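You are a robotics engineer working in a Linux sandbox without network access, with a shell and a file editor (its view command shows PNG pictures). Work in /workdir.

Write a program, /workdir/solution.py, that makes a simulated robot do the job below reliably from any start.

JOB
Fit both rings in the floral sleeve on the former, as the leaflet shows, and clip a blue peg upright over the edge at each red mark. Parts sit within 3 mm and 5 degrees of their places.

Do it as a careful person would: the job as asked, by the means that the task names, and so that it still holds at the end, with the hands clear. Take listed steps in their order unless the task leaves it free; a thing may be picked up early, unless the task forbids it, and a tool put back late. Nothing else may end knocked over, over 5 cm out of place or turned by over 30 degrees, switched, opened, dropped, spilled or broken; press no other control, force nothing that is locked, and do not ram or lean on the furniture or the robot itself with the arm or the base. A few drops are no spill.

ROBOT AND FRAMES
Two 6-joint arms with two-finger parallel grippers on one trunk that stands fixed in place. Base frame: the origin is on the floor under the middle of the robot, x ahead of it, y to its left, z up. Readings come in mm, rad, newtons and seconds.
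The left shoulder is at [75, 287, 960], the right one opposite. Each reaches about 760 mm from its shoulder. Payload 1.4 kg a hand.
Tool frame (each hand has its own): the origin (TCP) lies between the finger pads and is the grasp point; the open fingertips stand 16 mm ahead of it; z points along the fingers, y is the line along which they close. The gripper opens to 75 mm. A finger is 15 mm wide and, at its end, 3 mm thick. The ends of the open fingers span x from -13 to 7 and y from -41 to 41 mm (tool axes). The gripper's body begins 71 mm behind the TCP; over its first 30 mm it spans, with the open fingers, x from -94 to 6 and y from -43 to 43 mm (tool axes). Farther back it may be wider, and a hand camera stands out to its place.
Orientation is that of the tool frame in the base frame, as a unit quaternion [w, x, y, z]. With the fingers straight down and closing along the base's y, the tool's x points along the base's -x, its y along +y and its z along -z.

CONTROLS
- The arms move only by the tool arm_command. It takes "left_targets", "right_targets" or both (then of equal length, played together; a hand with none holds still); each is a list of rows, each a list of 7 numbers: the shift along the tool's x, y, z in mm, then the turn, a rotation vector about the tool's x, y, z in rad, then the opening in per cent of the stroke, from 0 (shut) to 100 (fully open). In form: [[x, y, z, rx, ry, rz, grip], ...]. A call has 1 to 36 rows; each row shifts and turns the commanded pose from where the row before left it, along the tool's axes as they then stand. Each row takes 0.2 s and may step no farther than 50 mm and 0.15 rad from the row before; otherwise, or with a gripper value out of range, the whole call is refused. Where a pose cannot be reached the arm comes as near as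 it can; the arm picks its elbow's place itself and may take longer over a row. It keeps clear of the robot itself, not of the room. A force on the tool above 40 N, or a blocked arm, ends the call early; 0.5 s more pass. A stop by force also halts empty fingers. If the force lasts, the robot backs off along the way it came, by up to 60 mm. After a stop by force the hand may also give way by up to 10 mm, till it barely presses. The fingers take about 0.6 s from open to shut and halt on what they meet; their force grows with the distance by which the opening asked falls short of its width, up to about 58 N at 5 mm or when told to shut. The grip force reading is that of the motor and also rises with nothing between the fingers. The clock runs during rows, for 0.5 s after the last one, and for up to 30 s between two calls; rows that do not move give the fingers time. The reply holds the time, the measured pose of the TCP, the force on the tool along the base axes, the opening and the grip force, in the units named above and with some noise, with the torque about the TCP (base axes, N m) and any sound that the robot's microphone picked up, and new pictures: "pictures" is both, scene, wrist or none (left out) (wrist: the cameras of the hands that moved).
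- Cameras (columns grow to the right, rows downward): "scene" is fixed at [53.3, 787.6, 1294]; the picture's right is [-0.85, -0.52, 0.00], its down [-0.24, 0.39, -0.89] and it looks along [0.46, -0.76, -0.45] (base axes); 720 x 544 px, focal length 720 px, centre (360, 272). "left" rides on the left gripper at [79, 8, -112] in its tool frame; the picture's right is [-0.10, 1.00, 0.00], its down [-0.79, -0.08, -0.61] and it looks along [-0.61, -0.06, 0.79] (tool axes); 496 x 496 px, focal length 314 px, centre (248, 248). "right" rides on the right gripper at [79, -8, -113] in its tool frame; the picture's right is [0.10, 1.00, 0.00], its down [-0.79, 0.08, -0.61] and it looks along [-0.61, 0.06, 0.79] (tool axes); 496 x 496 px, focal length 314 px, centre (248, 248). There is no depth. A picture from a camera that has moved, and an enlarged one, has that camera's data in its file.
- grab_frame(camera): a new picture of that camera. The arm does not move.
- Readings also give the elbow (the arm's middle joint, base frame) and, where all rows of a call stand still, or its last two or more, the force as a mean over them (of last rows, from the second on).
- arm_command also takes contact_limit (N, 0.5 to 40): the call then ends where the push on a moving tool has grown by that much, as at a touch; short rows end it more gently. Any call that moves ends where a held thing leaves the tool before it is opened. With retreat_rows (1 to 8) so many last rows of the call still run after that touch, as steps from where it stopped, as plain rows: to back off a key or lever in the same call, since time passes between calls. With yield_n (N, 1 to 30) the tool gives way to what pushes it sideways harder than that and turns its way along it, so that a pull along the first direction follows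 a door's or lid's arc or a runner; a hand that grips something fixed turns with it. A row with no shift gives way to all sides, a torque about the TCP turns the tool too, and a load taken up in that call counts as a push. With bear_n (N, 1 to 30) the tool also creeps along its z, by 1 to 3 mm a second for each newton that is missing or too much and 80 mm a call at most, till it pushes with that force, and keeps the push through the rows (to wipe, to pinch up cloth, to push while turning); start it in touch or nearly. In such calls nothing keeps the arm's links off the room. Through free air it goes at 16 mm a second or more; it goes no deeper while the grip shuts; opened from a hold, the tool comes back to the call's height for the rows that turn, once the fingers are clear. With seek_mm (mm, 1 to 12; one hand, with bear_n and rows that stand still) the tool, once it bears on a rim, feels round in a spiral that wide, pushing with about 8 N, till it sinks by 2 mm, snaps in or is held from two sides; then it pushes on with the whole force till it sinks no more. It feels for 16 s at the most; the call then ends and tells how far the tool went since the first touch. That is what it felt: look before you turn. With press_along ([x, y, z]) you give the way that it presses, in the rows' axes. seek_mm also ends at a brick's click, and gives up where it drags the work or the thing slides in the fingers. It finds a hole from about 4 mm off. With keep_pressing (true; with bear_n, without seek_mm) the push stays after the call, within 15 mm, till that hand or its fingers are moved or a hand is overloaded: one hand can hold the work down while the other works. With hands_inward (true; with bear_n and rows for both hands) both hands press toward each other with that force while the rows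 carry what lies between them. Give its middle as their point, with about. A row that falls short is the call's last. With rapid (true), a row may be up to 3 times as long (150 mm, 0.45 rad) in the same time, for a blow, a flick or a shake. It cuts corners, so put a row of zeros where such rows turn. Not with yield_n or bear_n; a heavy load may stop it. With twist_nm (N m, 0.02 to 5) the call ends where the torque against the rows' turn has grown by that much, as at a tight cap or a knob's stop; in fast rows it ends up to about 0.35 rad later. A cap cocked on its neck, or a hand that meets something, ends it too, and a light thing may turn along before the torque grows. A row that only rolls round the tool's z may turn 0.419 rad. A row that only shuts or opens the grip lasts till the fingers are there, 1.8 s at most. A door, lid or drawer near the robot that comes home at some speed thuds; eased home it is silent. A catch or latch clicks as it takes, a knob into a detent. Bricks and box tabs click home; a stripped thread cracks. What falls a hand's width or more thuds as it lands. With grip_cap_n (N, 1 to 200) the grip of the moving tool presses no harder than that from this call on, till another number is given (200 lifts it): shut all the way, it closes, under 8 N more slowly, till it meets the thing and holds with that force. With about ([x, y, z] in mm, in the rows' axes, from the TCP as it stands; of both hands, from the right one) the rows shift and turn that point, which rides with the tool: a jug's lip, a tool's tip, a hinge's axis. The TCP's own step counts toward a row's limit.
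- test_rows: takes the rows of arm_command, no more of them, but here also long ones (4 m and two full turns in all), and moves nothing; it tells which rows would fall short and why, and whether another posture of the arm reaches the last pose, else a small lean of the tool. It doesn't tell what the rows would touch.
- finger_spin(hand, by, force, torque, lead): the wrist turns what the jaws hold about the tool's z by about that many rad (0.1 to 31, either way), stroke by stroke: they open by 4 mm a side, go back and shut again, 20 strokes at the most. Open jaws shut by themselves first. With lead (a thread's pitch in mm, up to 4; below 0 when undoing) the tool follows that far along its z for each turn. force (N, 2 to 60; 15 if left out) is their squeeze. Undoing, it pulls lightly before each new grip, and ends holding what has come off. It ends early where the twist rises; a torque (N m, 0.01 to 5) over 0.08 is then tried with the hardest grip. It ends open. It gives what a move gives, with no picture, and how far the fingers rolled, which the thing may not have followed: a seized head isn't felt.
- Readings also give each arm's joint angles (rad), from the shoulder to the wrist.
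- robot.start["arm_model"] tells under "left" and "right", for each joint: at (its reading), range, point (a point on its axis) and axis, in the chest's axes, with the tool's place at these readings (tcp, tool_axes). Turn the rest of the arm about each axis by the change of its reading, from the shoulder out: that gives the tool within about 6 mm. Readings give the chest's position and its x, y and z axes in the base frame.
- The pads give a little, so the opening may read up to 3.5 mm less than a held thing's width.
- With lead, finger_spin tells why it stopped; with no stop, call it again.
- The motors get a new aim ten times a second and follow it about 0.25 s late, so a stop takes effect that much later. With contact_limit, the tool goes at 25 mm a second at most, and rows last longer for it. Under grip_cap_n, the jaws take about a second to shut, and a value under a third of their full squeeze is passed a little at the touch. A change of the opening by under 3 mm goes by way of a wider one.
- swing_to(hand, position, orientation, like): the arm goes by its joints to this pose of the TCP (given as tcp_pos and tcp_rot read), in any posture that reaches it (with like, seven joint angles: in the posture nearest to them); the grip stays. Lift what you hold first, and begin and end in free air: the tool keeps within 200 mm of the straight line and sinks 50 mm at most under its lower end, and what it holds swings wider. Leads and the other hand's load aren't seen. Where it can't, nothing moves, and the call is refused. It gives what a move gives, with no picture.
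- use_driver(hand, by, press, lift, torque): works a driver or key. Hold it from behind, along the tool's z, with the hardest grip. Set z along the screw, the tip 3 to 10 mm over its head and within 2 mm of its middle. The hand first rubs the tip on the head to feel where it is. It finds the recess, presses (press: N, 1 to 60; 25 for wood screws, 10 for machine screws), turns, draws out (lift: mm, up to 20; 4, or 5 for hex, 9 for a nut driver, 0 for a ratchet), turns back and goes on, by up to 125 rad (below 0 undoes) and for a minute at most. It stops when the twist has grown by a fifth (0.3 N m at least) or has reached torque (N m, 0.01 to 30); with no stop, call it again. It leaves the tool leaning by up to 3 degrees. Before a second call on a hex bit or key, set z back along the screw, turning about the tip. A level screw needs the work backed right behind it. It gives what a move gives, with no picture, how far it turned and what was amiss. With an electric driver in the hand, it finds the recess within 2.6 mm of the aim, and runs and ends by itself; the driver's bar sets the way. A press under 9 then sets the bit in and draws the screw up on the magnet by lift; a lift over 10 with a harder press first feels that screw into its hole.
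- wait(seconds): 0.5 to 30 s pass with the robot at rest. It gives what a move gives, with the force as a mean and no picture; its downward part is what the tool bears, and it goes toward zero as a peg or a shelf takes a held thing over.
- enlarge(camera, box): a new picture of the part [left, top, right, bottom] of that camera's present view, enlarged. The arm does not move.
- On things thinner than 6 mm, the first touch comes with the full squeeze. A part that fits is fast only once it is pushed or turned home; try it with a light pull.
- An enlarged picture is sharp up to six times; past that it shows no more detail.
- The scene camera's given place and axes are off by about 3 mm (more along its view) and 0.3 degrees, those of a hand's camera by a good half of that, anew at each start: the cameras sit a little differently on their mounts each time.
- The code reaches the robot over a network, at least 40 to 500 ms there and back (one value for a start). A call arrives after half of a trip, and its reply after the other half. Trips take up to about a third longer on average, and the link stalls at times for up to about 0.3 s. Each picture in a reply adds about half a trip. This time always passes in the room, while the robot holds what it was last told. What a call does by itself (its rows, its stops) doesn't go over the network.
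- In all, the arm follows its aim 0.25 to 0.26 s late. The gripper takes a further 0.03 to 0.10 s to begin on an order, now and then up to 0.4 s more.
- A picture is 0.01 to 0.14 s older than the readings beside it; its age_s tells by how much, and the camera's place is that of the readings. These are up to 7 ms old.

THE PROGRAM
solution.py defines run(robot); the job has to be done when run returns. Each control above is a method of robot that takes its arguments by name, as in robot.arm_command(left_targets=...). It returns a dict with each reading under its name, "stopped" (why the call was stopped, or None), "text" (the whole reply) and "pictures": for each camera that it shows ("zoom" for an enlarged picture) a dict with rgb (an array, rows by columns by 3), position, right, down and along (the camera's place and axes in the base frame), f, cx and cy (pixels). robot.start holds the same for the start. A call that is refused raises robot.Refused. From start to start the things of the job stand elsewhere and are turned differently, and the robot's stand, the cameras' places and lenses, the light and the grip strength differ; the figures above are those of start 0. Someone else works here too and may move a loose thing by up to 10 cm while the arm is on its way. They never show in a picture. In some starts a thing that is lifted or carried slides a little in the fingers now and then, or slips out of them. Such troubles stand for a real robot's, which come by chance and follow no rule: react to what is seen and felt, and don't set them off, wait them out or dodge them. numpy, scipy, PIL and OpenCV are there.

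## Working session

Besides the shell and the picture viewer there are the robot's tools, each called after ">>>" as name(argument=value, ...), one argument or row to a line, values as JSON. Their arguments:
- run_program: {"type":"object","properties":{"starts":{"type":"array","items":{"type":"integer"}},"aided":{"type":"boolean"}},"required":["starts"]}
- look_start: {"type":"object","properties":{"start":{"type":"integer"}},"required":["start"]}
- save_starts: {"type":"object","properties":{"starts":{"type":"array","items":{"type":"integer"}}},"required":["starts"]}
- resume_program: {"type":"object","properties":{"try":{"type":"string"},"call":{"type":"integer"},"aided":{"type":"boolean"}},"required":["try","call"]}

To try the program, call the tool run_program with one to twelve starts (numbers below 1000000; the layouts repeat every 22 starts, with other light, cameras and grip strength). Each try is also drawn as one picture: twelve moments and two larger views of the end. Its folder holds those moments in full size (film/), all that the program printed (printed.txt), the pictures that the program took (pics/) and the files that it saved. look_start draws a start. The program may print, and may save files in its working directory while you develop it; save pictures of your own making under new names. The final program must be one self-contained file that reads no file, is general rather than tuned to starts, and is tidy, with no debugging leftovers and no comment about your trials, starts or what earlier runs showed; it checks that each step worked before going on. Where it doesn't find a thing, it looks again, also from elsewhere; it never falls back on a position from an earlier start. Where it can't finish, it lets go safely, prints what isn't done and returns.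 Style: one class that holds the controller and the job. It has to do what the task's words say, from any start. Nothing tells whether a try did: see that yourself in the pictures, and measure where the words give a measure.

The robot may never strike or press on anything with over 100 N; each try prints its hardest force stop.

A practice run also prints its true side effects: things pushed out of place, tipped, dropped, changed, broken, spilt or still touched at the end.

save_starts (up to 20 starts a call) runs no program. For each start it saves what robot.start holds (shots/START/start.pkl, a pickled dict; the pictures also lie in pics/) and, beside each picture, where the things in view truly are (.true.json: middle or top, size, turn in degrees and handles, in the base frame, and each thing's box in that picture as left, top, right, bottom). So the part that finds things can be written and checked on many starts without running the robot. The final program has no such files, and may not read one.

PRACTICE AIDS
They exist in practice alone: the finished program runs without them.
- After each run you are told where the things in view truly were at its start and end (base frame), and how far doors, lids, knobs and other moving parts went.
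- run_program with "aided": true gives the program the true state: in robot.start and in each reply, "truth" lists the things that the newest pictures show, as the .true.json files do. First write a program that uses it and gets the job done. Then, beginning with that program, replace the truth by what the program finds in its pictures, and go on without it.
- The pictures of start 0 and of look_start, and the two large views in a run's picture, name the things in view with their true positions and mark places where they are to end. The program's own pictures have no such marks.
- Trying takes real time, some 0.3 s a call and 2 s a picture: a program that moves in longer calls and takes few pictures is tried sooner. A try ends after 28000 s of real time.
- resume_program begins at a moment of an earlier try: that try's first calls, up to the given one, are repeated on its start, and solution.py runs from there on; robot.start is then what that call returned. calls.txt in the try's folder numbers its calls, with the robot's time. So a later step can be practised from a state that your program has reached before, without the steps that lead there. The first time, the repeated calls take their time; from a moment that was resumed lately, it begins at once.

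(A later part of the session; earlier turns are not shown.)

```bash
cd /workdir && cat core.py
```

```text
from kit import *

HANDS = ('left', 'right')
STROKE = 75.0
STILL = [0.0] * 6
FRICTION = np.array([3.4, 17, 8, 9.5, 5, 5.3]) * 1e-3    # how far each joint trails its command, rad
SOFT_STEP = np.array([2, 1.5, 6, 9, 2.5, 2]) * 1e-3      # a joint trails less in steps smaller than this, rad
PLAY = np.array([4, 1, 1, 1, 2, 2]) * 1e-3               # half the play between motor and link, rad
LOST = np.array([2.6, 0, 0, 0, 0, 0]) * 1e-3             # how much of that a link is first taken to lag by, rad
STIFFNESS = np.array([80, 80, 80, 10, 10, 10]) * 1e3     # of the joints, N mm a rad
RUN_UP = 0.016                                           # a turn in which the shoulder is sure to break loose, rad
HOLD_FORCE = 12.0                                        # with which a hand holds the sleeve down, N
BOARD_HEIGHT = 750.0                                     # a first guess at a table top; the pictures correct it
NAMES = {'plain': 'plain ring', 'sleeve': 'sleeve', 'spoked': 'spoked ring', 'post': 'post'}


class Trouble(Exception):
    """A step did not work."""


def other(hand):
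    return HANDS[hand == 'left']


def found(item, share=0.7, count=25):
    return item.seen >= count and item.share >= share


class Job:
    def __init__(self, robot):
        self.robot = robot
        self.readings = dict(robot.start)
        self.board = np.eye(4)
        self.world = {}
        self.racked, self.clipped, self.fitted = set(range(9)), {}, set()
        self.turning = 0                       # a turn of the former that has not been measured yet
        self.press_force = 22.0                # with which each hand presses the sleeve down, N
        self.pressing = {}                     # the places on the sleeve's edge over which hands stand to press
        self.trims = {}                        # by mark, how far a peg's aim is shifted from the usual
        self.rested = True                     # whether the readings are those of arms that have come to rest
        self.arms = {}
        for hand in HANDS:
            chain = calibrate_chain(make_chain(robot.start, hand))
            self.arms[hand] = Rec(chain=chain, q=chain.at, aim=chain.at, commanded=chain.tool, sag=np.zeros(6),
                                  play=np.zeros(6), travel=np.zeros(6), overshoot=1.0, grip=100.0,
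                                  sightings=[], bodies={}, held=None, load=None, lens=make_view(robot.start['pictures'][hand]))
        self.note(robot.start)
        for arm in self.arms.values():
            arm.mount = inv(forward(arm.chain, arm.q)[0]) @ arm.lens.pose

    # ------------------------------------------------------------ readings and their errors

    def note(self, reply):
        """Takes in a reply; the joint readings are sharpened with the tool's finer position."""
        self.readings.update(reply)
        for hand, arm in self.arms.items():
            q = np.array(self.readings[hand + '_joint angles'])[JOINTS]
            w, x, y, z = self.readings[hand + '_tcp_rot']
            read = pose(self.readings[hand + '_tcp_pos'], Rotation.from_quat([x, y, z, w]).as_matrix())
            tool, jacobian = forward(arm.chain, q)
            weight = 1 / spread(0.12, 0.05)
            a = jacobian * weight[:, None]
            q = q + np.linalg.solve(a.T @ a + np.eye(6) / 0.5e-3 ** 2, a.T @ (offset(read, tool) * weight))
            change = q - arm.q
            arm.play = np.clip(arm.play + change / PLAY, -1, 1)
            arm.travel = arm.travel + np.where(np.abs(change) > 0.8e-3, np.abs(change), 0)
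            arm.q = q
        return reply

    def width(self, hand):
        return self.readings[hand + '_grip_width']

    def posture(self, hand, q, play=None):
        """The tool's pose as read (board frame), and the terms in which the reading's error is modelled."""
        arm = self.arms[hand]
        play = arm.play if play is None else play
        tool, jacobian = forward(arm.chain, q - LOST * play)
        base = carry(tool[:3, 3] - arm.chain.points[0])
        own = np.kron(np.eye(2), tool[:3, :3])
        load = (carry(tool[:3, :3] @ [-44, 0, -120]) @ jacobian)[2] / 500
        terms = np.c_[jacobian * 2.5 * DEG, base * spread(15, 2), own * spread(3, 1), jacobian * load * DEG,
                      jacobian * (q - arm.chain.at) * 0.7 * DEG, jacobian * (PLAY - LOST) * play]
        to_board = np.kron(np.eye(2), self.board[:3, :3].T)
        return Rec(q=q, pose=inv(self.board) @ tool, terms=to_board @ terms, jacobian=to_board @ jacobian,
                   travel=arm.travel + np.abs(q - arm.q))

    @staticmethod
    def stacked(postures):
        return Rec(**{key: np.array([vars(p)[key] for p in postures]) for key in ('q', 'terms', 'jacobian', 'travel')})

    @staticmethod
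    def kinship(a, b):
        """Covariance of the reading errors between two stacks of postures."""
        near = np.exp(-0.5 * ((a.q[:, None] - b.q) ** 2).sum(2) / 0.6 ** 2)
        recent = np.exp(-np.abs(a.travel[:, None] - b.travel) / 0.02) * (0.3 * PLAY) ** 2
        out = (a.jacobian[:, None] * recent[:, :, None]) @ b.jacobian.transpose(0, 2, 1)
        out = (out + near[:, :, None, None] * doubt(1.5, 0.3)).transpose(0, 2, 1, 3).reshape(6 * len(a.q), -1)
        return out + a.terms.reshape(len(out), -1) @ b.terms.reshape(6 * len(b.q), -1).T

    def learn(self, hand, tool, point, unsure, beyond=np.zeros(6)):
        """Adds a sighting of where the tool truly is; its covariance and a further step are given about that point.

        Earlier sightings from nearby that it plainly contradicts are dropped.
        """
        arm = self.arms[hand]
        here = self.posture(hand, arm.q)
        lever = carry(tool[:3, 3] - point)
        here.error, here.doubt = offset(tool, here.pose) + lever @ beyond, lever @ unsure @ lever.T + doubt(0.1, 0.03)
        surprise = here.error - offset(self.tool(hand), here.pose)
        if surprise @ np.linalg.solve(self.tool_doubt(hand, tool[:3, 3]) + here.doubt, surprise) > 60:
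            self.debug('SURPRISE', hand, surprise[:3], surprise[3:] / DEG)
            arm.sightings = [s for s in arm.sightings if np.linalg.norm(s.q - arm.q) > 0.4]
        if len(arm.sightings) >= 40:
            qs = np.array([s.q for s in arm.sightings] + [arm.q])
            gaps = np.linalg.norm(qs[:, None] - qs, axis=2) + np.tril(np.full((len(qs),) * 2, 99.0))
            del arm.sightings[gaps.min(1)[:-4].argmin()]
        arm.sightings.append(here)
        arm.stack = self.stacked(arm.sightings)
        arm.precision = np.linalg.inv(self.kinship(arm.stack, arm.stack) + block_diag(*[s.doubt for s in arm.sightings]))
        arm.weights = arm.precision @ np.concatenate([s.error for s in arm.sightings])

    def truly(self, hand, here):
        arm = self.arms[hand]
        return nudge(here.pose, self.kinship(self.stacked([here]), arm.stack) @ arm.weights) if arm.sightings else here.pose

    def tool(self, hand):
        """The tool's true pose in the board's frame."""
        return self.truly(hand, self.posture(hand, self.arms[hand].q))

    def tool_doubt(self, hand, point):
        """The covariance of the tool's pose, about that point."""
        arm = self.arms[hand]
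        here = self.posture(hand, arm.q)
        unsure = self.kinship(self.stacked([here]), self.stacked([here]))
        if arm.sightings:
            link = self.kinship(self.stacked([here]), arm.stack)
            unsure = unsure - link @ arm.precision @ link.T
        lever = carry(point - self.truly(hand, here)[:3, 3])
        return lever @ unsure @ lever.T

    def solve(self, hand, goal, rounds=2):
        """Joint readings at which the tool truly stands at the goal, with the reach and joint room to spare."""
        chain = self.arms[hand].chain
        read = goal
        for _ in range(rounds):
            here = self.posture(hand, inverse(chain, self.board @ read)[0], np.zeros(6))
            read = goal @ inv(self.truly(hand, here)) @ here.pose
        return inverse(chain, self.board @ read)

    # ------------------------------------------------------------ planning

    def shoulder(self, hand):
        return apply(inv(self.board), self.arms[hand].chain.points[0])

    def outward(self, hand, place):
        """The level direction from that hand's shoulder to a pose."""
        return unit((place[:3, 3] - self.shoulder(hand)) * [1, 1, 0])

    def reach(self, hand, *goals):
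        """The reach that the arm has to spare at the hardest of the goals; a near joint limit counts too."""
        return min(min(spare, 200 * room) for _, spare, room in (self.solve(hand, goal, 1) for goal in goals))

    def best_tilt(self, hand, goals, low, high):
        """The tilt (from low to high degrees) that suits the goals which a function of it gives, with its cost."""
        options = []
        for tilt in np.arange(low, high + 0.1, 2.0):
            spare = self.reach(hand, *goals(tilt * DEG))
            cost = tilt + 2 * max(tilt - 62, 0) + 2 * max(26 - spare, 0) + 1000 * (spare < 6)
            options.append(Rec(tilt=tilt * DEG, cost=cost))
            if spare > 26:
                break
        return min(options, key=lambda option: option.cost)

    def lifted(self, hand, goal, height):
        """The goal raised by that height; drawn in and turned to point away from the shoulder if the arm needs it."""
        outward = self.outward(hand, goal)
        swing = np.clip(wrap(bearing(outward) + np.pi / 2 - bearing(goal[:3, 1])), *np.array([-0.4, 0.4]) * height * DEG)
        options = []
        for ease in np.linspace(0, 1, 9):
            option = pose(goal[:3, 3] + height * (Z - ease * outward), turn(Z * ease * swing) @ goal[:3, :3])
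            options.append((self.reach(hand, option), option))
            if options[-1][0] > 18:
                break
        return max(options, key=lambda option: option[0])[1]

    def leaned(self, hand, goal, pivot, spare=20.0):
        """The goal, with the fingers tipped up about the pivot till the arm has that reach to spare.

        An arm that is nearly stretched out sways for seconds after a move.
        """
        options = []
        for extra in np.arange(0, 20, 1.0) * DEG:
            option = about(pivot, -goal[:3, 1] * extra) @ goal
            options.append((self.reach(hand, option), option))
            if options[-1][0] > spare:
                break
        return max(options, key=lambda option: option[0])[1]

    def clearance(self, hand, tool, width, *touched):
        """How near the hand and its load come there to the table and to what they are not meant to touch."""
        arm, width = self.arms[hand], round(width)
        if width not in arm.bodies:
            arm.bodies[width] = thing(hand_body(width, arm.mount), np.eye(4))
        riding = [moved(item, tool @ item.pose) for item in (arm.bodies[width], arm.load) if item]
        return min([apply(a.pose, a.cloud)[:, 2].min() + 12 for a in riding]
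                   + [gap(a, b) for a in riding for name, b in self.world.items() if name not in touched])

    def vantage(self, hand, target, aside=0.0, distance=330.0, dip=40 * DEG):
        """A pose from which the hand's camera sees the target below its fingers, as near to that as the arm allows."""
        for ease, stretch in product(np.linspace(0, 1, 11), (80, -100)):
            heading, slope = bearing(target - self.shoulder(hand)) + aside * (1 - ease / 2), dip * (1 - ease / 2)
            axes = tool_axes(heading, 70 * DEG - slope)
            eye = target + (distance + stretch * ease) * (np.sin(slope) * Z - np.cos(slope) * spoke(heading))
            goal = pose(eye - axes @ self.arms[hand].mount[:3, 3], axes)
            if self.reach(hand, goal) > 20:
                return goal
        raise Trouble('there is no place to look from')

    # ------------------------------------------------------------ moving

    def send(self, **rows):
        """Plays the rows given for one hand, or for both at once."""
        count = max(map(len, rows.values()))
        rows = {hand: own + [STILL + own[-1][6:]] * (count - len(own)) for hand, own in rows.items()}
        for first in range(0, count, 36):
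            reply = self.note(self.robot.arm_command(**{hand + '_targets': rows[hand][first:first + 36] for hand in rows}))
            self.rested = False
            self.debug_send(rows)
            if reply['stopped']:
                self.debug('STOP', reply['text'])
                for hand in rows:
                    arm = self.arms[hand]
                    arm.commanded, arm.aim = forward(arm.chain, arm.q)[0], arm.q
                    self.swing(hand, arm.q)
                raise Trouble(f'an arm was stopped: {reply["stopped"]}')

    def rows_to(self, hand, aims):
        """The rows that command these joint angles in turn, one or more for each."""
        arm = self.arms[hand]
        aims, rows = list(aims), []
        while aims:
            step = inv(arm.commanded) @ forward(arm.chain, aims[0])[0]
            shift, spin = step[:3, 3].round(1), rotvec(step[:3, :3]).round(3)    # the robot rounds finer rows
            if np.linalg.norm(shift) > 49 or np.linalg.norm(spin) > 0.148:
                aims.insert(0, (arm.aim + aims[0]) / 2)
            else:
                rows.append([*shift.tolist(), *spin.tolist(), arm.grip])
                arm.commanded, arm.aim = arm.commanded @ pose(shift, turn(spin)), aims.pop(0)
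        return rows

    def play(self, hand, aims, shut=False, pause=0, opening=None):
        """Commands these joint angles in turn.

        In the same call the fingers may shut first, and open so wide after a pause of so many rows.
        """
        arm = self.arms[hand]
        if shut:
            arm.grip = 0
        rows = [STILL + [0]] * shut + self.rows_to(hand, aims) + [STILL + [arm.grip]] * pause
        if opening is not None:
            rows.append(STILL + [100 * opening / STROKE])
        self.send(**{hand: rows})
        arm.grip = rows[-1][-1]

    def swing(self, hand, q):
        """Goes to these joint angles by swing_to, which also fixes what the arm is commanded to."""
        arm = self.arms[hand]
        goal = forward(arm.chain, q)[0]
        x, y, z, w = Rotation.from_matrix(goal[:3, :3]).as_quat()
        self.note(self.robot.swing_to(hand=hand, position=goal[:3, 3].tolist(), orientation=[w, x, y, z],
                                      like=np.insert(q, 2, 0.0).tolist()))
        arm.commanded, arm.aim, self.rested = goal, q, False

    def follow(self, hand, way_points, pace, **fingers):
        """Runs through joint way points, leading each joint by its friction; pace is mm a row."""
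        arm = self.arms[hand]
        self.debug_go(hand, way_points)
        last, steps = arm.q, []
        for q in way_points:
            count = int(np.linalg.norm((forward(arm.chain, q)[1] @ (q - last))[:3]) / pace * 0.9) + 1
            steps += list(np.linspace(last, q, count + 1)[1:])
            last = q
        lead = arm.sag + FRICTION * np.tanh(np.diff([arm.q] + steps, axis=0) / SOFT_STEP)
        self.play(hand, np.clip(steps + lead, *arm.chain.limits.T), **fingers)

    def straight(self, hand, last, *goals):
        """Joint way points along straight lines from a pose through the goals."""
        way_points = []
        for goal in goals:
            step = offset(goal, last)
            count = int(max(np.linalg.norm(step[:3]) / 42, np.linalg.norm(step[3:]) / 0.125)) + 1
            way_points += [self.solve(hand, nudge(last, step * (k + 1) / count))[0] for k in range(count)]
            last = goal
        return way_points

    def go(self, hand, *goals, pace=42.0, **fingers):
        """Moves along straight lines through the goals."""
        self.follow(hand, self.straight(hand, self.tool(hand), *goals), pace, **fingers)

    def travel(self, hand, goal):
        """Goes up, across and down to the goal, so high that the hand and its load clear everything."""
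        start, width = self.tool(hand), self.arms[hand].grip * STROKE / 100
        for height in np.arange(min(start[2, 3], goal[2, 3]), 460, 20):
            up, down = (self.lifted(hand, end, max(height - end[2, 3], 0)) for end in (start, goal))
            step = offset(down, up)
            count = int(np.linalg.norm(step[:3]) / 30 + np.linalg.norm(step[3:]) / 0.3) + 2
            across = np.linspace(self.solve(hand, up)[0], self.solve(hand, down)[0], count)
            if all(self.clearance(hand, self.truly(hand, self.posture(hand, q)), width) > 15 for q in across):
                way_points = self.straight(hand, start, up) + list(across[1:]) + self.straight(hand, down, goal)
                return self.follow(hand, way_points, 45.0)
        raise Trouble('there is no free way')

    def rise(self, hand, height, pace=12.0, **fingers):
        """Moves straight up or down with the three joints that work in the arm's upright plane."""
        arm = self.arms[hand]
        tool = self.tool(hand)
        goal = raised(tool, height)
        if height > 0:
            goal = self.leaned(hand, goal, apply(goal, CORNER), min(self.reach(hand, tool) - 1, 12))
        steps = np.linspace(0, offset(goal, tool), int(abs(height) / pace) + 2)
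        qs = np.array([self.solve(hand, nudge(tool, step))[0] for step in steps])
        self.follow(hand, arm.q + (qs[1:] - qs[0]) * [0, 1, 1, 1, 0, 0], pace, **fingers)

    def hover(self, hand, goal, height):
        """The pose at that height over the goal from which the tool sinks onto it with its shoulder running."""
        above, outward = raised(goal, height), self.outward(hand, goal)
        low, high, farther = (self.solve(hand, place, 1)[0][1] for place in (goal, above, pose(outward) @ above))
        return pose(outward * np.clip((low + RUN_UP - high) / (farther - high), -3, 3)) @ above

    def sink(self, hand, goal, point):
        """Lowers a point of the tool from its hover to its goal in one move, and returns how far off it ends.

        A joint that sticks spoils the height, so the shoulder is always made to run too.
        """
        arm = self.arms[hand]
        q, play = arm.q - [0, RUN_UP, 0, 0, 0, 0], np.r_[arm.play[0], -1, 1, -1, arm.play[4:]]
        aim, weight = pose(0.5 * self.outward(hand, goal) + Z * arm.overshoot) @ goal, 1 / spread([1, 1, 0.1], 1)
        for _ in range(3):
            here = self.posture(hand, q, play)
            tool = self.truly(hand, here)
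            rates = (carry(tool[:3, :3] @ point) @ here.jacobian)[:, 2:4] * weight[:, None]
            q[2:4] += np.linalg.lstsq(rates, offset(aim @ pose(point), tool @ pose(point)) * weight, rcond=None)[0]
        arm.sag[1:4] = 0
        self.follow(hand, [q], pace=4.5, pause=2)
        self.debug_sunk(hand, goal, point)
        error = apply(self.tool(hand), point) - apply(goal, point)
        arm.overshoot = np.clip(arm.overshoot - 0.35 * np.clip(error[2], -3, 3), -3, 4)
        return error

    def settle(self, hand, goal, within, point=(0, 0, 0), axes=np.eye(3), tries=5):
        """Brings a point of the tool to its goal by small moves; within is a spread along the axes.

        The shoulder's lift is the roughest joint, so it is left still where the others can do the work.
        Returns whether the point has come near its goal.
        """
        arm = self.arms[hand]
        scale, sag = np.kron(np.eye(2), axes.T) / within[:, None], arm.sag

        def error_after(change):
            tool = self.truly(hand, self.posture(hand, arm.q + change, np.clip(arm.play + change / PLAY, -1, 1)))
            return scale @ offset(goal @ pose(point), tool @ pose(point))

        for attempt in range(tries + 1):
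            change = np.zeros(6)
            error = error_after(change)
            if np.abs(error).max() < 1 or attempt == tries:
                self.debug_settled(hand, attempt, error * within)
                near = np.abs(error).max() < 1.5
                arm.sag = arm.sag if near else sag
                return near
            rates = scale @ carry(self.tool(hand)[:3, :3] @ point) @ self.posture(hand, arm.q).jacobian
            options = []
            for lift in (0, 1):
                a = rates * [1, lift, 1, 1, 1, 1]
                gain = np.linalg.solve(a.T @ a + np.eye(6) / 0.1 ** 2, a.T)
                options.append((((error - a @ gain @ error) ** 2).sum() + 0.3 * ((a[:, 1] * 3e-3) ** 2).sum(), gain))
            gain = min(options, key=lambda option: option[0])[1]
            for _ in range(6):
                change = change + 0.8 * gain @ error_after(change)
            aim = arm.q + change
            self.follow(hand, [aim], pace=8.0)
            arm.sag = np.clip(arm.sag + 0.3 * np.clip(aim - arm.q, -0.01, 0.01), -0.03, 0.03)
            self.debug_settle(hand, error, change, change + arm.q - aim)

    def set_grip(self, hand, width):
        arm = self.arms[hand]
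        arm.grip = 100 * width / STROKE
        self.send(**{hand: [STILL + [arm.grip]]})

    # ------------------------------------------------------------ looking

    def snap(self, hand, point=None, size=None):
        """A new picture of that hand's camera; with a point, enlarged to show that size around it."""
        if not self.rested:
            self.note(self.robot.wait(seconds=0.5))
            self.rested = True
        if point is None:
            return make_view(self.note(self.robot.grab_frame(camera=hand))['pictures'][hand])
        arm = self.arms[hand]
        camera = self.tool(hand) @ arm.mount
        half = np.clip(arm.lens.f * size / 2 / apply(inv(camera), point)[2], arm.lens.size.min() / 12, arm.lens.size.min() / 2)
        middle = np.clip(project(arm.lens, camera, point), half, arm.lens.size - half)
        box = [int(n) for n in np.r_[middle - half, middle + half]]
        return make_view(self.note(self.robot.enlarge(camera=hand, box=box))['pictures']['zoom'])

    def camera(self, hand):
        """That hand's camera as expected, with what rides in front of it."""
        arm = self.arms[hand]
        place = self.tool(hand) @ arm.mount
        screens = [thing(hand_solids(self.width(hand)), np.eye(4))] + [arm.load] * (arm.held is not None)
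        return Rec(pose=place, doubt=self.tool_doubt(hand, place[:3, 3]) + doubt(0.5, 0.15),
                   screens=[reframed(s, inv(arm.mount)) for s in screens])

    def screen(self, hand):
        """What that hand hides from the other's camera."""
        return thing(hand_solids(self.width(hand) + 2), self.tool(hand))

    def carried(self, hand):
        """What that hand holds, in the board's frame."""
        return reframed(self.arms[hand].load, self.tool(hand))

    def match(self, hand, view, camera, things):
        """Fits the named things to a picture; the other things only hide."""
        screens = [item for name, item in self.world.items() if name not in things]
        screens.append(self.screen(other(hand)))
        if self.arms[other(hand)].held is not None and 'load' not in things:
            screens.append(self.carried(other(hand)))
        result = fit(view, camera, list(things.values()), screens)
        result.things = dict(zip(things, result.things))
        return result

    def look(self, hand, point=None, size=None, view=None, holders=HANDS):
        """Takes a picture and learns from it where the hand, the things and the loads of the holders truly are."""
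        arm = self.arms[hand]
        view, expected, result = view or self.snap(hand, point, size), self.camera(hand), None
        for stray, slack in ((1, 1), (9, 50)):
            camera = moved(expected, expected.pose, expected.doubt * stray)
            things = {name: moved(item, item.pose, item.doubt + item.slack * slack) for name, item in self.world.items()}
            trial = self.match(hand, view, camera, things)
            self.debug_look(hand, view, trial)
            if result is None or trial.score > result.score + 0.08:
                result, prior = trial, camera
                self.debug_wide(stray > 1)
            if result.score > 0.6:
                break
        result.view, result.good = view, result.score > 0.42
        if result.good:
            self.learn(hand, result.camera.pose @ inv(arm.mount), result.camera.pose[:3, 3], *evidence(prior, result.camera))
        for name, item in result.things.items():
            if result.good and found(item, 0.55):
                self.world[name] = item
            else:
                self.world[name].seen, self.world[name].share = item.seen, item.share * result.good
        result.camera.doubt = np.zeros((6, 6))
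        result.camera.screens = result.camera.screens[:1]
        for holder in holders:
            if self.arms[holder].held is not None and (result.good or holder == hand):
                self.track(holder, hand, result)
        return result

    def track(self, holder, hand, result):
        """Finds what a hand holds in a picture, and shares out the news between the hand's pose and its hold."""
        arm = self.arms[holder]
        load = self.carried(holder)
        place, stray = self.tool(hand) @ arm.mount, 0
        if holder != hand:
            place, stray = result.camera.pose, self.tool_doubt(holder, load.pose[:3, 3]) + doubt(0.2, 0.1)
        # A thing's size in the picture tells little of how far off it is.
        sight = np.r_[load.pose[:3, 3] - place[:3, 3], 0, 0, 0] * 0.4 / load.radius
        camera, seen = moved(result.camera, place, np.outer(sight, sight)), None
        slid = reframed(moved(arm.load, arm.load.pose, arm.load.slide), self.tool(holder)).doubt
        for slack in (load.slack, load.slack + slid):
            expected = moved(load, load.pose, load.doubt + slack + stray)
            trial = self.match(hand, result.view, camera, {'load': expected})
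            if seen is None or trial.score > best.score + 0.08 and trial.things['load'].share > 0.75:
                self.debug_slid(seen is not None)
                best, seen, prior = trial, trial.things['load'], expected
            if seen.share > 0.7:
                break
        self.debug_look(hand, result.view, best, load)
        if found(seen, 0.55, 15):
            if holder != hand:
                hold, (unsure, beyond) = prior.doubt - stray, evidence(prior, seen)
                self.learn(holder, seen.pose @ inv(arm.load.pose), seen.pose[:3, 3], unsure + hold, beyond)
                gain = hold @ np.linalg.inv(prior.doubt)
                seen.doubt = hold - gain @ (prior.doubt - seen.doubt) @ gain.T
            arm.load = reframed(seen, inv(self.tool(holder)))
        arm.load.seen, arm.load.share = seen.seen, seen.share

    def calibrate_camera(self, hand, view):
        """Finds where the camera sits on its mount from the open fingers in its picture."""
        arm = self.arms[hand]
        camera = Rec(pose=arm.mount, doubt=doubt(2.5, 0), screens=[])
        result = fit(view, camera, [thing(finger_contours(self.width(hand)), np.eye(4))])
        self.debug('mount', hand, result.camera.pose[:3, 3], arm.mount[:3, 3], result.score)
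        if found(result.things[0]):
            arm.mount = result.camera.pose
        return found(result.things[0])
```

```bash
cd /workdir && cat job.py
```

```text
    # ------------------------------------------------------------ finding things

    def furnish(self):
        """The kit as it is laid out on its board."""
        flat = doubt([0.3, 0.3, 0], [0, 0, 0.2])
        self.world = {'board': thing(board_solids(), np.eye(4)),
                      'former': thing(former_solids(), np.eye(4), doubt([0.5, 0.5, 0], [0, 0, 1]), flat),
                      'plain': thing(ring_solids(False), pose(PLAIN_REST), doubt([1, 1, 0], 0), flat),
                      'spoked': thing(ring_solids(True), pose(SPOKED_REST), doubt([1, 1, 0], [0, 0, 1]), flat)}
        self.world.update({slot: thing(peg_solids(PEG_ON_RAIL), racked_peg(slot)) for slot in range(9)})

    def board_from(self, hand, view):
        """Looks for the board in a picture, beginning at its row of blue pegs."""
        arm = self.arms[hand]
        eye = forward(arm.chain, arm.q)[0] @ arm.mount
        rack = np.mean(PEG_SLOTS, 0)
        for pixels in blue_patches(view):
            points = cast(view, eye, pixels, BOARD_HEIGHT + rack[2])
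            along = np.linalg.eigh(np.cov(points[:, :2].T))[1][:, 1]
            ends = np.percentile(points[:, :2] @ along, [1, 99])
            if not 150 < ends[1] - ends[0] < 450:
                continue
            middle = points.mean(0) + np.r_[along, 0] * (ends.mean() - points.mean(0)[:2] @ along)
            facing = wrap(bearing(along) + np.pi / 2, np.pi)
            for yaw in facing + np.array([0, -7, 7, 180]) * DEG:
                place = inv(pose(middle, yaw=yaw) @ pose(-rack)) @ eye
                lever = carry(place[:3, 3] - rack)
                camera = Rec(pose=place, doubt=lever @ doubt(12, 3) @ lever.T, screens=self.camera(hand).screens)
                result = fit(view, camera, list(self.world.values()))
                self.debug_look(hand, view, result)
                if found(result.things[0], 0.72, 200) and found(result.things[1], 0.8, 150):
                    yaw = yaw_of(eye @ inv(result.camera.pose))
                    self.board = pose(eye[:3, 3], yaw=yaw) @ pose(-result.camera.pose[:3, 3])
                    self.learn(hand, result.camera.pose @ inv(arm.mount), result.camera.pose[:3, 3], result.camera.doubt)
                    return True
        return False

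    def register(self, hand):
        """Ties the second arm's readings to the board; its first picture may lie far from where it is expected."""
        arm = self.arms[hand]
        for aside, distance in ((0, 480), (-15, 420), (15, 520)):
            self.go(hand, self.vantage(hand, np.array([-40, 0, 40.0]), aside * DEG, distance))
            view, camera = self.snap(hand), self.camera(hand)
            for pan, nod in sorted(product((0, -6, 6), (0, -6, 6)), key=np.linalg.norm):
                seed = moved(camera, camera.pose @ pose(axes=turn(np.array([nod, pan, 0]) * DEG)))
                result = self.match(hand, view, seed, self.world)
                self.debug_look(hand, view, result)
                if found(result.things['board'], 0.72, 150) and found(result.things['former'], 0.8, 120):
                    self.learn(hand, result.camera.pose @ inv(arm.mount), result.camera.pose[:3, 3], result.camera.doubt)
                    return view
        raise Trouble(f'the {hand} camera does not find the board')

    def survey(self):
        """Finds the board, and ties both arms to it."""
        def scan(hand, y, heading):
            place = pose([330, y, BOARD_HEIGHT + 280], tool_axes(heading * DEG, 15 * DEG))
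            self.swing(hand, inverse(self.arms[hand].chain, place)[0])
            return self.snap(hand)

        self.furnish()
        for arm in self.arms.values():
            arm.sightings.clear()
        calibrated = self.calibrate_camera('left', scan('left', 330, 0))
        for y, heading in ((-300, 10), (-340, 25), (-380, -5), (-200, 25), (-200, -15)):
            view = scan('right', y, heading)
            self.calibrate_camera('right', view)
            if self.board_from('right', view):
                break
        else:
            raise Trouble('the board is not found')
        view = self.register('left')
        if not calibrated:
            self.calibrate_camera('left', view)
        self.world['sleeve'] = thing(sleeve_solids(), pose(SLEEVE_REST), doubt([3, 3, 0], 0), doubt([0.3, 0.3, 0], 0))

    def sweep(self, hand, name, sight, radius):
        """Searches a picture for a thing that is not where it was: on the former, and on the board within that radius."""
        item = self.world[name]
        grid = np.array(list(product(np.arange(-radius, radius + 1, 45.0), repeat=2)))
        height, unsure = (0, doubt([18, 18, 0], 0)) if name == 'sleeve' else (9, doubt([18, 18, 6], [4, 4, 0]))
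        places = [(Z * HOME[name], doubt(4, [4, 4, 0]))]
        for x, y in grid[np.argsort(np.linalg.norm(grid, axis=1))]:
            place = item.pose[:3, 3] * [1, 1, 0] + [x, y, height]
            if np.hypot(x, y) < radius + 15 and np.hypot(*place[:2]) > 90:
                places.append((place, unsure))
        best = None
        for place, unsure in places:
            for yaw in np.array([0, 40, 80] if name == 'spoked' else [0]) * DEG:
                seed = moved(item, pose(place, yaw=yaw_of(item.pose) + yaw), unsure + doubt(0, [0, 0, 10 * (name == 'spoked')]))
                trial = self.match(hand, sight.view, sight.camera, {name: seed})
                if found(trial.things[name], 0.7, 100) and (best is None or trial.score > best.score):
                    best = trial
            if best and best.things[name].share > 0.93:
                break
        if best:
            self.debug_look(hand, sight.view, best)
            self.debug('FOUND', name, best.things[name].pose[:3, 3], lean_of(best.things[name].pose) / DEG)
            self.world[name] = best.things[name]
        return best is not None

    def locate(self, hand, name):
        """Looks at a loose thing, and for it if it has been moved."""
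        for aside, distance, radius in ((0, 400, 135), (20, 470, 180), (-20, 520, 270)):
            target = self.world[name].pose[:3, 3] * [1, 1, 0] + Z * 40
            self.travel(hand, self.vantage(hand, target, aside * DEG, distance, 45 * DEG))
            sight = self.look(hand)
            if sight.good and (found(self.world[name], 0.8, 100) or self.sweep(hand, name, sight, radius)):
                return
        raise Trouble(f'the {NAMES[name]} is not found')

    # ------------------------------------------------------------ picking up and setting down

    def descend(self, hand, goal, within, axes):
        """Comes straight down to just over the goal, and eases the finger tips onto it."""
        self.rise(hand, goal[2, 3] - self.tool(hand)[2, 3] + 2, pace=6)
        self.settle(hand, goal, within, CORNER, axes)

    def check_grip(self, hand, name, low, high):
        """Checks that the shut fingers have met something of that width."""
        self.debug('grip', self.width(hand), self.readings[hand + '_finger_force'])
        if not low < self.width(hand) < high:
            raise Trouble(f'the fingers missed the {NAMES.get(name, "peg")}')

    def hold(self, hand, name, load, slack, slide, origin):
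        """Records what the hand now holds (given in the tool's frame), how far it may slide, and where it came from."""
        arm = self.arms[hand]
        del self.world[name]
        lever = carry(load.pose[:3, 3] - CORNER)
        arm.held, arm.load, load.slack, load.slide = name, load, slack, lever @ slide @ lever.T
        arm.origin, arm.held_width = origin, self.width(hand)
        self.unsure_hold(hand, 1.2, 2.5)

    def unsure_hold(self, hand, shift, turn_deg):
        """Allows for the held thing having slid or turned between the finger tips."""
        load = self.arms[hand].load
        lever = carry(load.pose[:3, 3] - CORNER)
        load.doubt = lever @ doubt(shift, turn_deg) @ lever.T

    def take(self, hand, name, grasp, opening, widths):
        """Comes down on a thing from above, looks whether all is still in its place, and shuts the fingers on it."""
        self.arms[hand].grip = 100 * opening / STROKE
        before = self.world[name].pose
        self.travel(hand, raised(grasp, 55))
        for height in (22, 0):
            self.look(hand)
            item = self.world[name]
            if not found(item, 0.62) or np.linalg.norm(item.pose[:3, 3] - before[:3, 3]) > 8:
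                raise Trouble(f'the {NAMES[name]} has moved')
            if 'sleeve' in self.world and self.world['sleeve'].seen > 60 and not found(self.world['sleeve'], 0.4):
                raise Trouble('the sleeve has moved')
            goal = pose(item.pose[:3, 3] - before[:3, 3]) @ grasp
            if height:
                self.go(hand, raised(goal, height), pace=20)
        axes = tool_axes(bearing(goal[:3, 1]) - np.pi / 2, 0)
        self.settle(hand, raised(goal, 18), spread([2, 1.5, 6], 2), CORNER, axes)
        self.descend(hand, goal, spread([2, 1.5, 1.2], 1.5), axes)
        self.set_grip(hand, 0)
        self.check_grip(hand, name, *widths)
        tool = self.tool(hand)
        sideways = ((apply(tool, CORNER) - apply(goal, CORNER)) @ tool[:3, 1]) * tool[:3, 1]
        self.hold(hand, name, reframed(moved(item, pose(sideways) @ item.pose), inv(tool)), doubt(0.3, 0.3), doubt(3.5, 6), tool)

    def let_go(self, hand, opening):
        """Opens the fingers so wide; a hand that stands over the sleeve's edge holds the sleeve down meanwhile."""
        arm = self.arms[hand]
        self.world[arm.held], arm.held, arm.load = self.carried(hand), None, None
        if self.pressing:
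            self.bear_down(HOLD_FORCE, hand, opening)
        else:
            self.set_grip(hand, opening)

    def watch(self, hand, point, size, own=True):
        """Looks at what the hand holds with the other hand's camera, and with its own where asked or needed."""
        seen = False
        for eye in (hand, other(hand)) if own else (other(hand), hand):
            if eye != hand or not seen:
                self.look(eye, *((None, None) if eye == hand else (point, size)))
                seen |= found(self.arms[hand].load, 0.55, 15)
        if not seen:
            raise Trouble(f'the {NAMES.get(self.arms[hand].held, "peg")} is not seen in the fingers')

    def carrying_tilt(self, hand, radius, height, depth):
        """The least tilt of a pinch on a round edge that can be brought to that height on the former, and its heading."""
        headings = bearing(-self.shoulder(hand)) - np.array([35, 30, 25, 20]) * DEG
        body, former = hand_body(9, self.arms[hand].mount), self.world['former']
        body, posts = thing(body, np.eye(4)), thing(former.solids[2:], former.pose)
        for tilt, heading in product(np.arange(30, 80, 2) * DEG, headings):
            tool = rim_pinch(radius, height, depth, heading, tilt)
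            if self.reach(hand, tool) > 22 and gap(moved(body, tool), posts) > 7:
                return tilt, heading
        return 80 * DEG, headings[0]

    def rim_grasp(self, hand, name, radius, height, depth, tilts):
        """A pinch on a round thing's edge that is within reach and clear of its neighbours."""
        place = self.world[name].pose
        toward = bearing(place[:3, 3] - self.shoulder(hand)) - yaw_of(place)
        best = None
        for tilt in np.arange(min(tilts), tilts[1] + 1e-3, 3 * DEG):
            for aside in np.array([-12, -24, 0, -36, 12, -48, -60, -72]) * DEG:
                grasp = place @ rim_pinch(radius, height, depth, toward + aside, tilt)
                sunk = max(-apply(grasp, CORNER)[2], 0)
                grasp = raised(grasp, sunk)
                if self.reach(hand, grasp, raised(grasp, 55)) > 9:
                    room = min(self.clearance(hand, raised(grasp, 2 * (sunk > 0)), 22, name), 6)
                    if best is None or room > best[0] + 0.5:
                        best = room, grasp
            if best and best[0] >= 6:
                break
        if best is None or best[0] < 0.5:
            raise Trouble(f'the {NAMES[name]} cannot be reached')
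        self.debug('plan', name, np.array(tilts) / DEG, best[0], np.arccos(-best[1][2, 2]) / DEG)
        return best[1]

    def line_up(self, hand, goal, within, point, size):
        """Watches the held ring or sleeve and corrects the hand, till it stands at the pose that goal gives."""
        arm = self.arms[hand]
        for attempt in range(7):
            self.settle(hand, goal(), 0.75 * within, arm.load.pose[:3, 3])
            self.watch(hand, point, size, own=attempt % 3 == 0)
            error = offset(goal() @ arm.load.pose, self.carried(hand).pose)
            self.debug('lower', error[:3], error[3:] / DEG)
            if (np.abs(error) < within * (1 + attempt / 8)).all():
                return
        raise Trouble(f'the {NAMES[arm.held]} does not line up')

    def lower_round(self, hand, heading, height):
        """Carries the held ring or sleeve over the former's posts and down round them, nearly to that height.

        Returns the function that gives the tool's pose for a height of the part.
        """
        arm = self.arms[hand]

        def stage(z):
            load, middle = self.carried(hand).pose, self.world['former'].pose[:3, 3] + Z * z
            tool = pose(middle, turn(np.cross(load[:3, 2], Z)) @ load[:3, :3]) @ inv(arm.load.pose)
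            tool = about(middle, Z * wrap(heading + np.pi / 2 - bearing(tool[:3, 1]))) @ tool
            return self.leaned(hand, tool, middle, np.interp(z - height, (0, 40), (8, 20)))

        above = POST_TOP + 35
        start = self.carried(hand).pose[:3, 3]
        self.rise(hand, 25)
        self.go(hand, self.leaned(hand, raised(self.tool(hand), above - start[2] - 25), start + Z * above), stage(above))
        self.unsure_hold(hand, 1.5, 5)
        self.watch(hand, Z * 150, 420)
        self.go(hand, stage(above - 15), stage(100), stage(height + 12), pace=25)
        self.watch(hand, Z * 60, 260)
        return stage

    def set_down(self, hand, stage, height, within, point, size):
        """Lines the held part up at that height and lowers it home.

        Where it lands on an edge, it is slid off it, or else lifted and lowered anew.
        """
        arm = self.arms[hand]
        home = HOME[arm.held]
        allowance = -1.7 * self.outward(hand, np.eye(4))    # the hand strays outward as it sinks
        for attempt in range(4):
            if attempt:
                self.rise(hand, height + 3 - self.carried(hand).pose[2, 3], pace=6)
            self.line_up(hand, lambda: pose(allowance) @ stage(height), within, point, size)
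            self.rise(hand, home - 3.5 - self.carried(hand).pose[2, 3], pace=4)
            for slide in (True, False):
                self.watch(hand, point, size, own=False)
                error = offset(stage(home) @ arm.load.pose, self.carried(hand).pose)
                self.debug('seated', error[:3], error[3:] / DEG)
                if np.hypot(*error[:2]) < 2.2 + 0.2 * attempt and error[2] > -2.2 - 0.2 * attempt:
                    return
                if slide:
                    allowance = allowance + np.clip(error[:3], -3, 3) * [0.5, 0.5, 0]
                    self.settle(hand, stage(home - 1), spread([1, 1, 2.5], [1.5, 1.5, 4]), arm.load.pose[:3, 3], tries=2)

    # ------------------------------------------------------------ the rings and the sleeve

    def in_place(self, name, shift=2.6, lean=2.5):
        """Whether the last look found that part at its place on the former."""
        item = self.world[name]
        error = item.pose[:3, 3] + item.pose[:3, 2] * SLEEVE_HEIGHT / 2 * (name == 'sleeve')
        error = error - self.world['former'].pose[:3, 3] - Z * (HOME[name] + SLEEVE_HEIGHT / 2 * (name == 'sleeve'))
        self.debug('placed', name, error, lean_of(item.pose) / DEG, item.seen, item.share)
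        return found(item, 0.55) and np.linalg.norm(error) < shift and lean_of(item.pose) < lean * DEG

    def confirm(self, hand, name, point, size):
        """Looks whether a part that was let go has come to its place."""
        for _ in range(2):
            self.look(hand, point, size)
            if self.in_place(name):
                return self.fitted.add(name)
        raise Trouble(f'the {NAMES[name]} is not in its place')

    def fit_plain_ring(self):
        """Drops the plain ring round the former's step."""
        hand = 'left'
        tilt, heading = self.carrying_tilt(hand, RING, STEP_TOP + 7, 5)
        self.travel('right', self.vantage('right', Z * 80, 28 * DEG, 420))
        self.look('right')
        if self.arms[hand].held is None:
            self.locate(hand, 'sleeve')
            self.locate(hand, 'plain')
            if self.in_place('plain'):
                return self.fitted.add('plain')
            self.take(hand, 'plain', self.rim_grasp(hand, 'plain', RING, 0, 5, (tilt, 58 * DEG)), 22, (0.8, 4))
        stage = self.lower_round(hand, heading, STEP_TOP + 7.5)
        self.line_up(hand, lambda: stage(STEP_TOP + 7.5), spread([1, 1, 2], [0.9, 0.9, 5]), Z * 60, 260)
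        self.let_go(hand, 9)
        self.world['plain'] = moved(self.world['plain'], raised(self.world['former'].pose, HOME['plain'] + 1),
                                    doubt([1, 1, 2], [1.5, 1.5, 0]))
        self.go(hand, self.leaned(hand, raised(self.tool(hand), 140), self.tool(hand)[:3, 3] + Z * 140), pace=30)
        self.confirm('right', 'plain', Z * 30, 220)

    def fit_sleeve(self):
        """Stands the sleeve on the former's ledge, round the plain ring."""
        hand = 'left'
        tilt, heading = self.carrying_tilt(hand, SLEEVE, RIM + 10, 8)
        if self.arms[hand].held is None:
            self.locate(hand, 'sleeve')
            if self.in_place('sleeve'):
                return self.fitted.add('sleeve')
            grasp = self.rim_grasp(hand, 'sleeve', SLEEVE - 0.3, SLEEVE_HEIGHT, 8, (tilt, 72 * DEG))
            self.take(hand, 'sleeve', grasp, 16, (-1, 3))
        stage = self.lower_round(hand, heading, LEDGE + 9)
        self.set_down(hand, stage, LEDGE + 9, spread([1, 1, 2], [0.9, 0.9, 5]), Z * 70, 260)
        self.let_go(hand, 12)
        self.world['sleeve'].doubt = doubt(1, [1, 1, 0])
        self.world['sleeve'].slack = doubt([0.4, 0.4, 0.2], [0.1, 0.1, 0])
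        self.rise(hand, 25)
        self.confirm('right', 'sleeve', Z * 70, 260)

    def hub_grasp(self, hand, seat):
        """A pinch on the spoked ring's hub that keeps clear of the rail's pegs, and with which its seat is best reached."""
        rest, facing = self.world['spoked'].pose, bearing(-self.shoulder(hand)) - yaw_of(seat)
        best, most = None, -np.inf
        for tilt, aside in product(range(26, 61, 2), (0, -5, 5, 10, 15, 20)):
            hold = pinch(Z * 3.0, facing + aside * DEG, tilt * DEG)
            grasp, merit = rest @ hold, min(self.reach(hand, raised(seat @ hold, 10)), 24)
            if merit > most + 1 and self.reach(hand, grasp) > 9 and self.clearance(hand, grasp, 54, 'spoked') > 1.5:
                merit -= 2 * max(16 - min(self.clearance(hand, raised(grasp, z), 54, 'spoked', 'board') for z in (0, 25)), 0)
                if merit > most + 1:
                    best, most = grasp, merit
        if best is None:
            raise Trouble('the spoked ring cannot be reached')
        self.debug('hold', np.arccos(-best[2, 2]) / DEG, (bearing(best[:3, 2]) - facing) / DEG, most, self.clearance(hand, seat @ inv(rest) @ best, 52, 'spoked'))
        return best

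    def fit_spoked_ring(self):
        """Lays the spoked ring in the sleeve's top, hub up, with its spokes in the posts' notches."""
        hand = 'right'
        arm = self.arms[hand]

        def seat(ring, z=SEAT):
            former = self.world['former'].pose
            middle = (former[:3, 3] + apply(self.world['sleeve'].pose, Z * SLEEVE_HEIGHT)) / 2
            return pose([*middle[:2], z], yaw=yaw_of(ring.pose) + wrap(yaw_of(former) - yaw_of(ring.pose), 120 * DEG))

        def stage(z):
            place = seat(self.carried(hand), z)
            return self.leaned(hand, place @ inv(arm.load.pose), place[:3, 3], np.interp(z - SEAT, (12, 45), (8, 20)))

        self.world.pop('plain', None)
        self.travel('left', self.vantage('left', Z * RIM, -8 * DEG, 400, 36 * DEG))
        self.look('left')
        if arm.held is None:
            self.locate(hand, 'spoked')
            self.take(hand, 'spoked', self.hub_grasp(hand, seat(self.world['spoked'])), 54, (35, 42))
        self.rise(hand, 25)
        start = self.carried(hand).pose[:3, 3]
        lift = max(SEAT + 50 - start[2], 0)
        self.go(hand, self.leaned(hand, raised(self.tool(hand), lift), start + Z * lift), stage(SEAT + 45))
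        self.unsure_hold(hand, 1.5, 3)
        self.watch(hand, Z * (RIM + 20), 260)
        self.go(hand, stage(SEAT + 20), pace=12)
        self.set_down(hand, stage, SEAT + 12, spread([0.9, 0.9, 3], 1.1), Z * RIM, 220)
        self.let_go(hand, 52)
        self.world['spoked'].doubt = doubt(1, 1)
        self.world['sleeve'].doubt = doubt([1, 1, 0.5], [0.5, 0.5, 0])
        self.rise(hand, 30)
        self.confirm('left', 'spoked', Z * RIM, 220)
        ring = self.world['spoked']
        ring.pose = ring.pose @ pose(yaw=120 * DEG * round((yaw_of(self.world['former'].pose) - yaw_of(ring.pose)) / (120 * DEG)))
```

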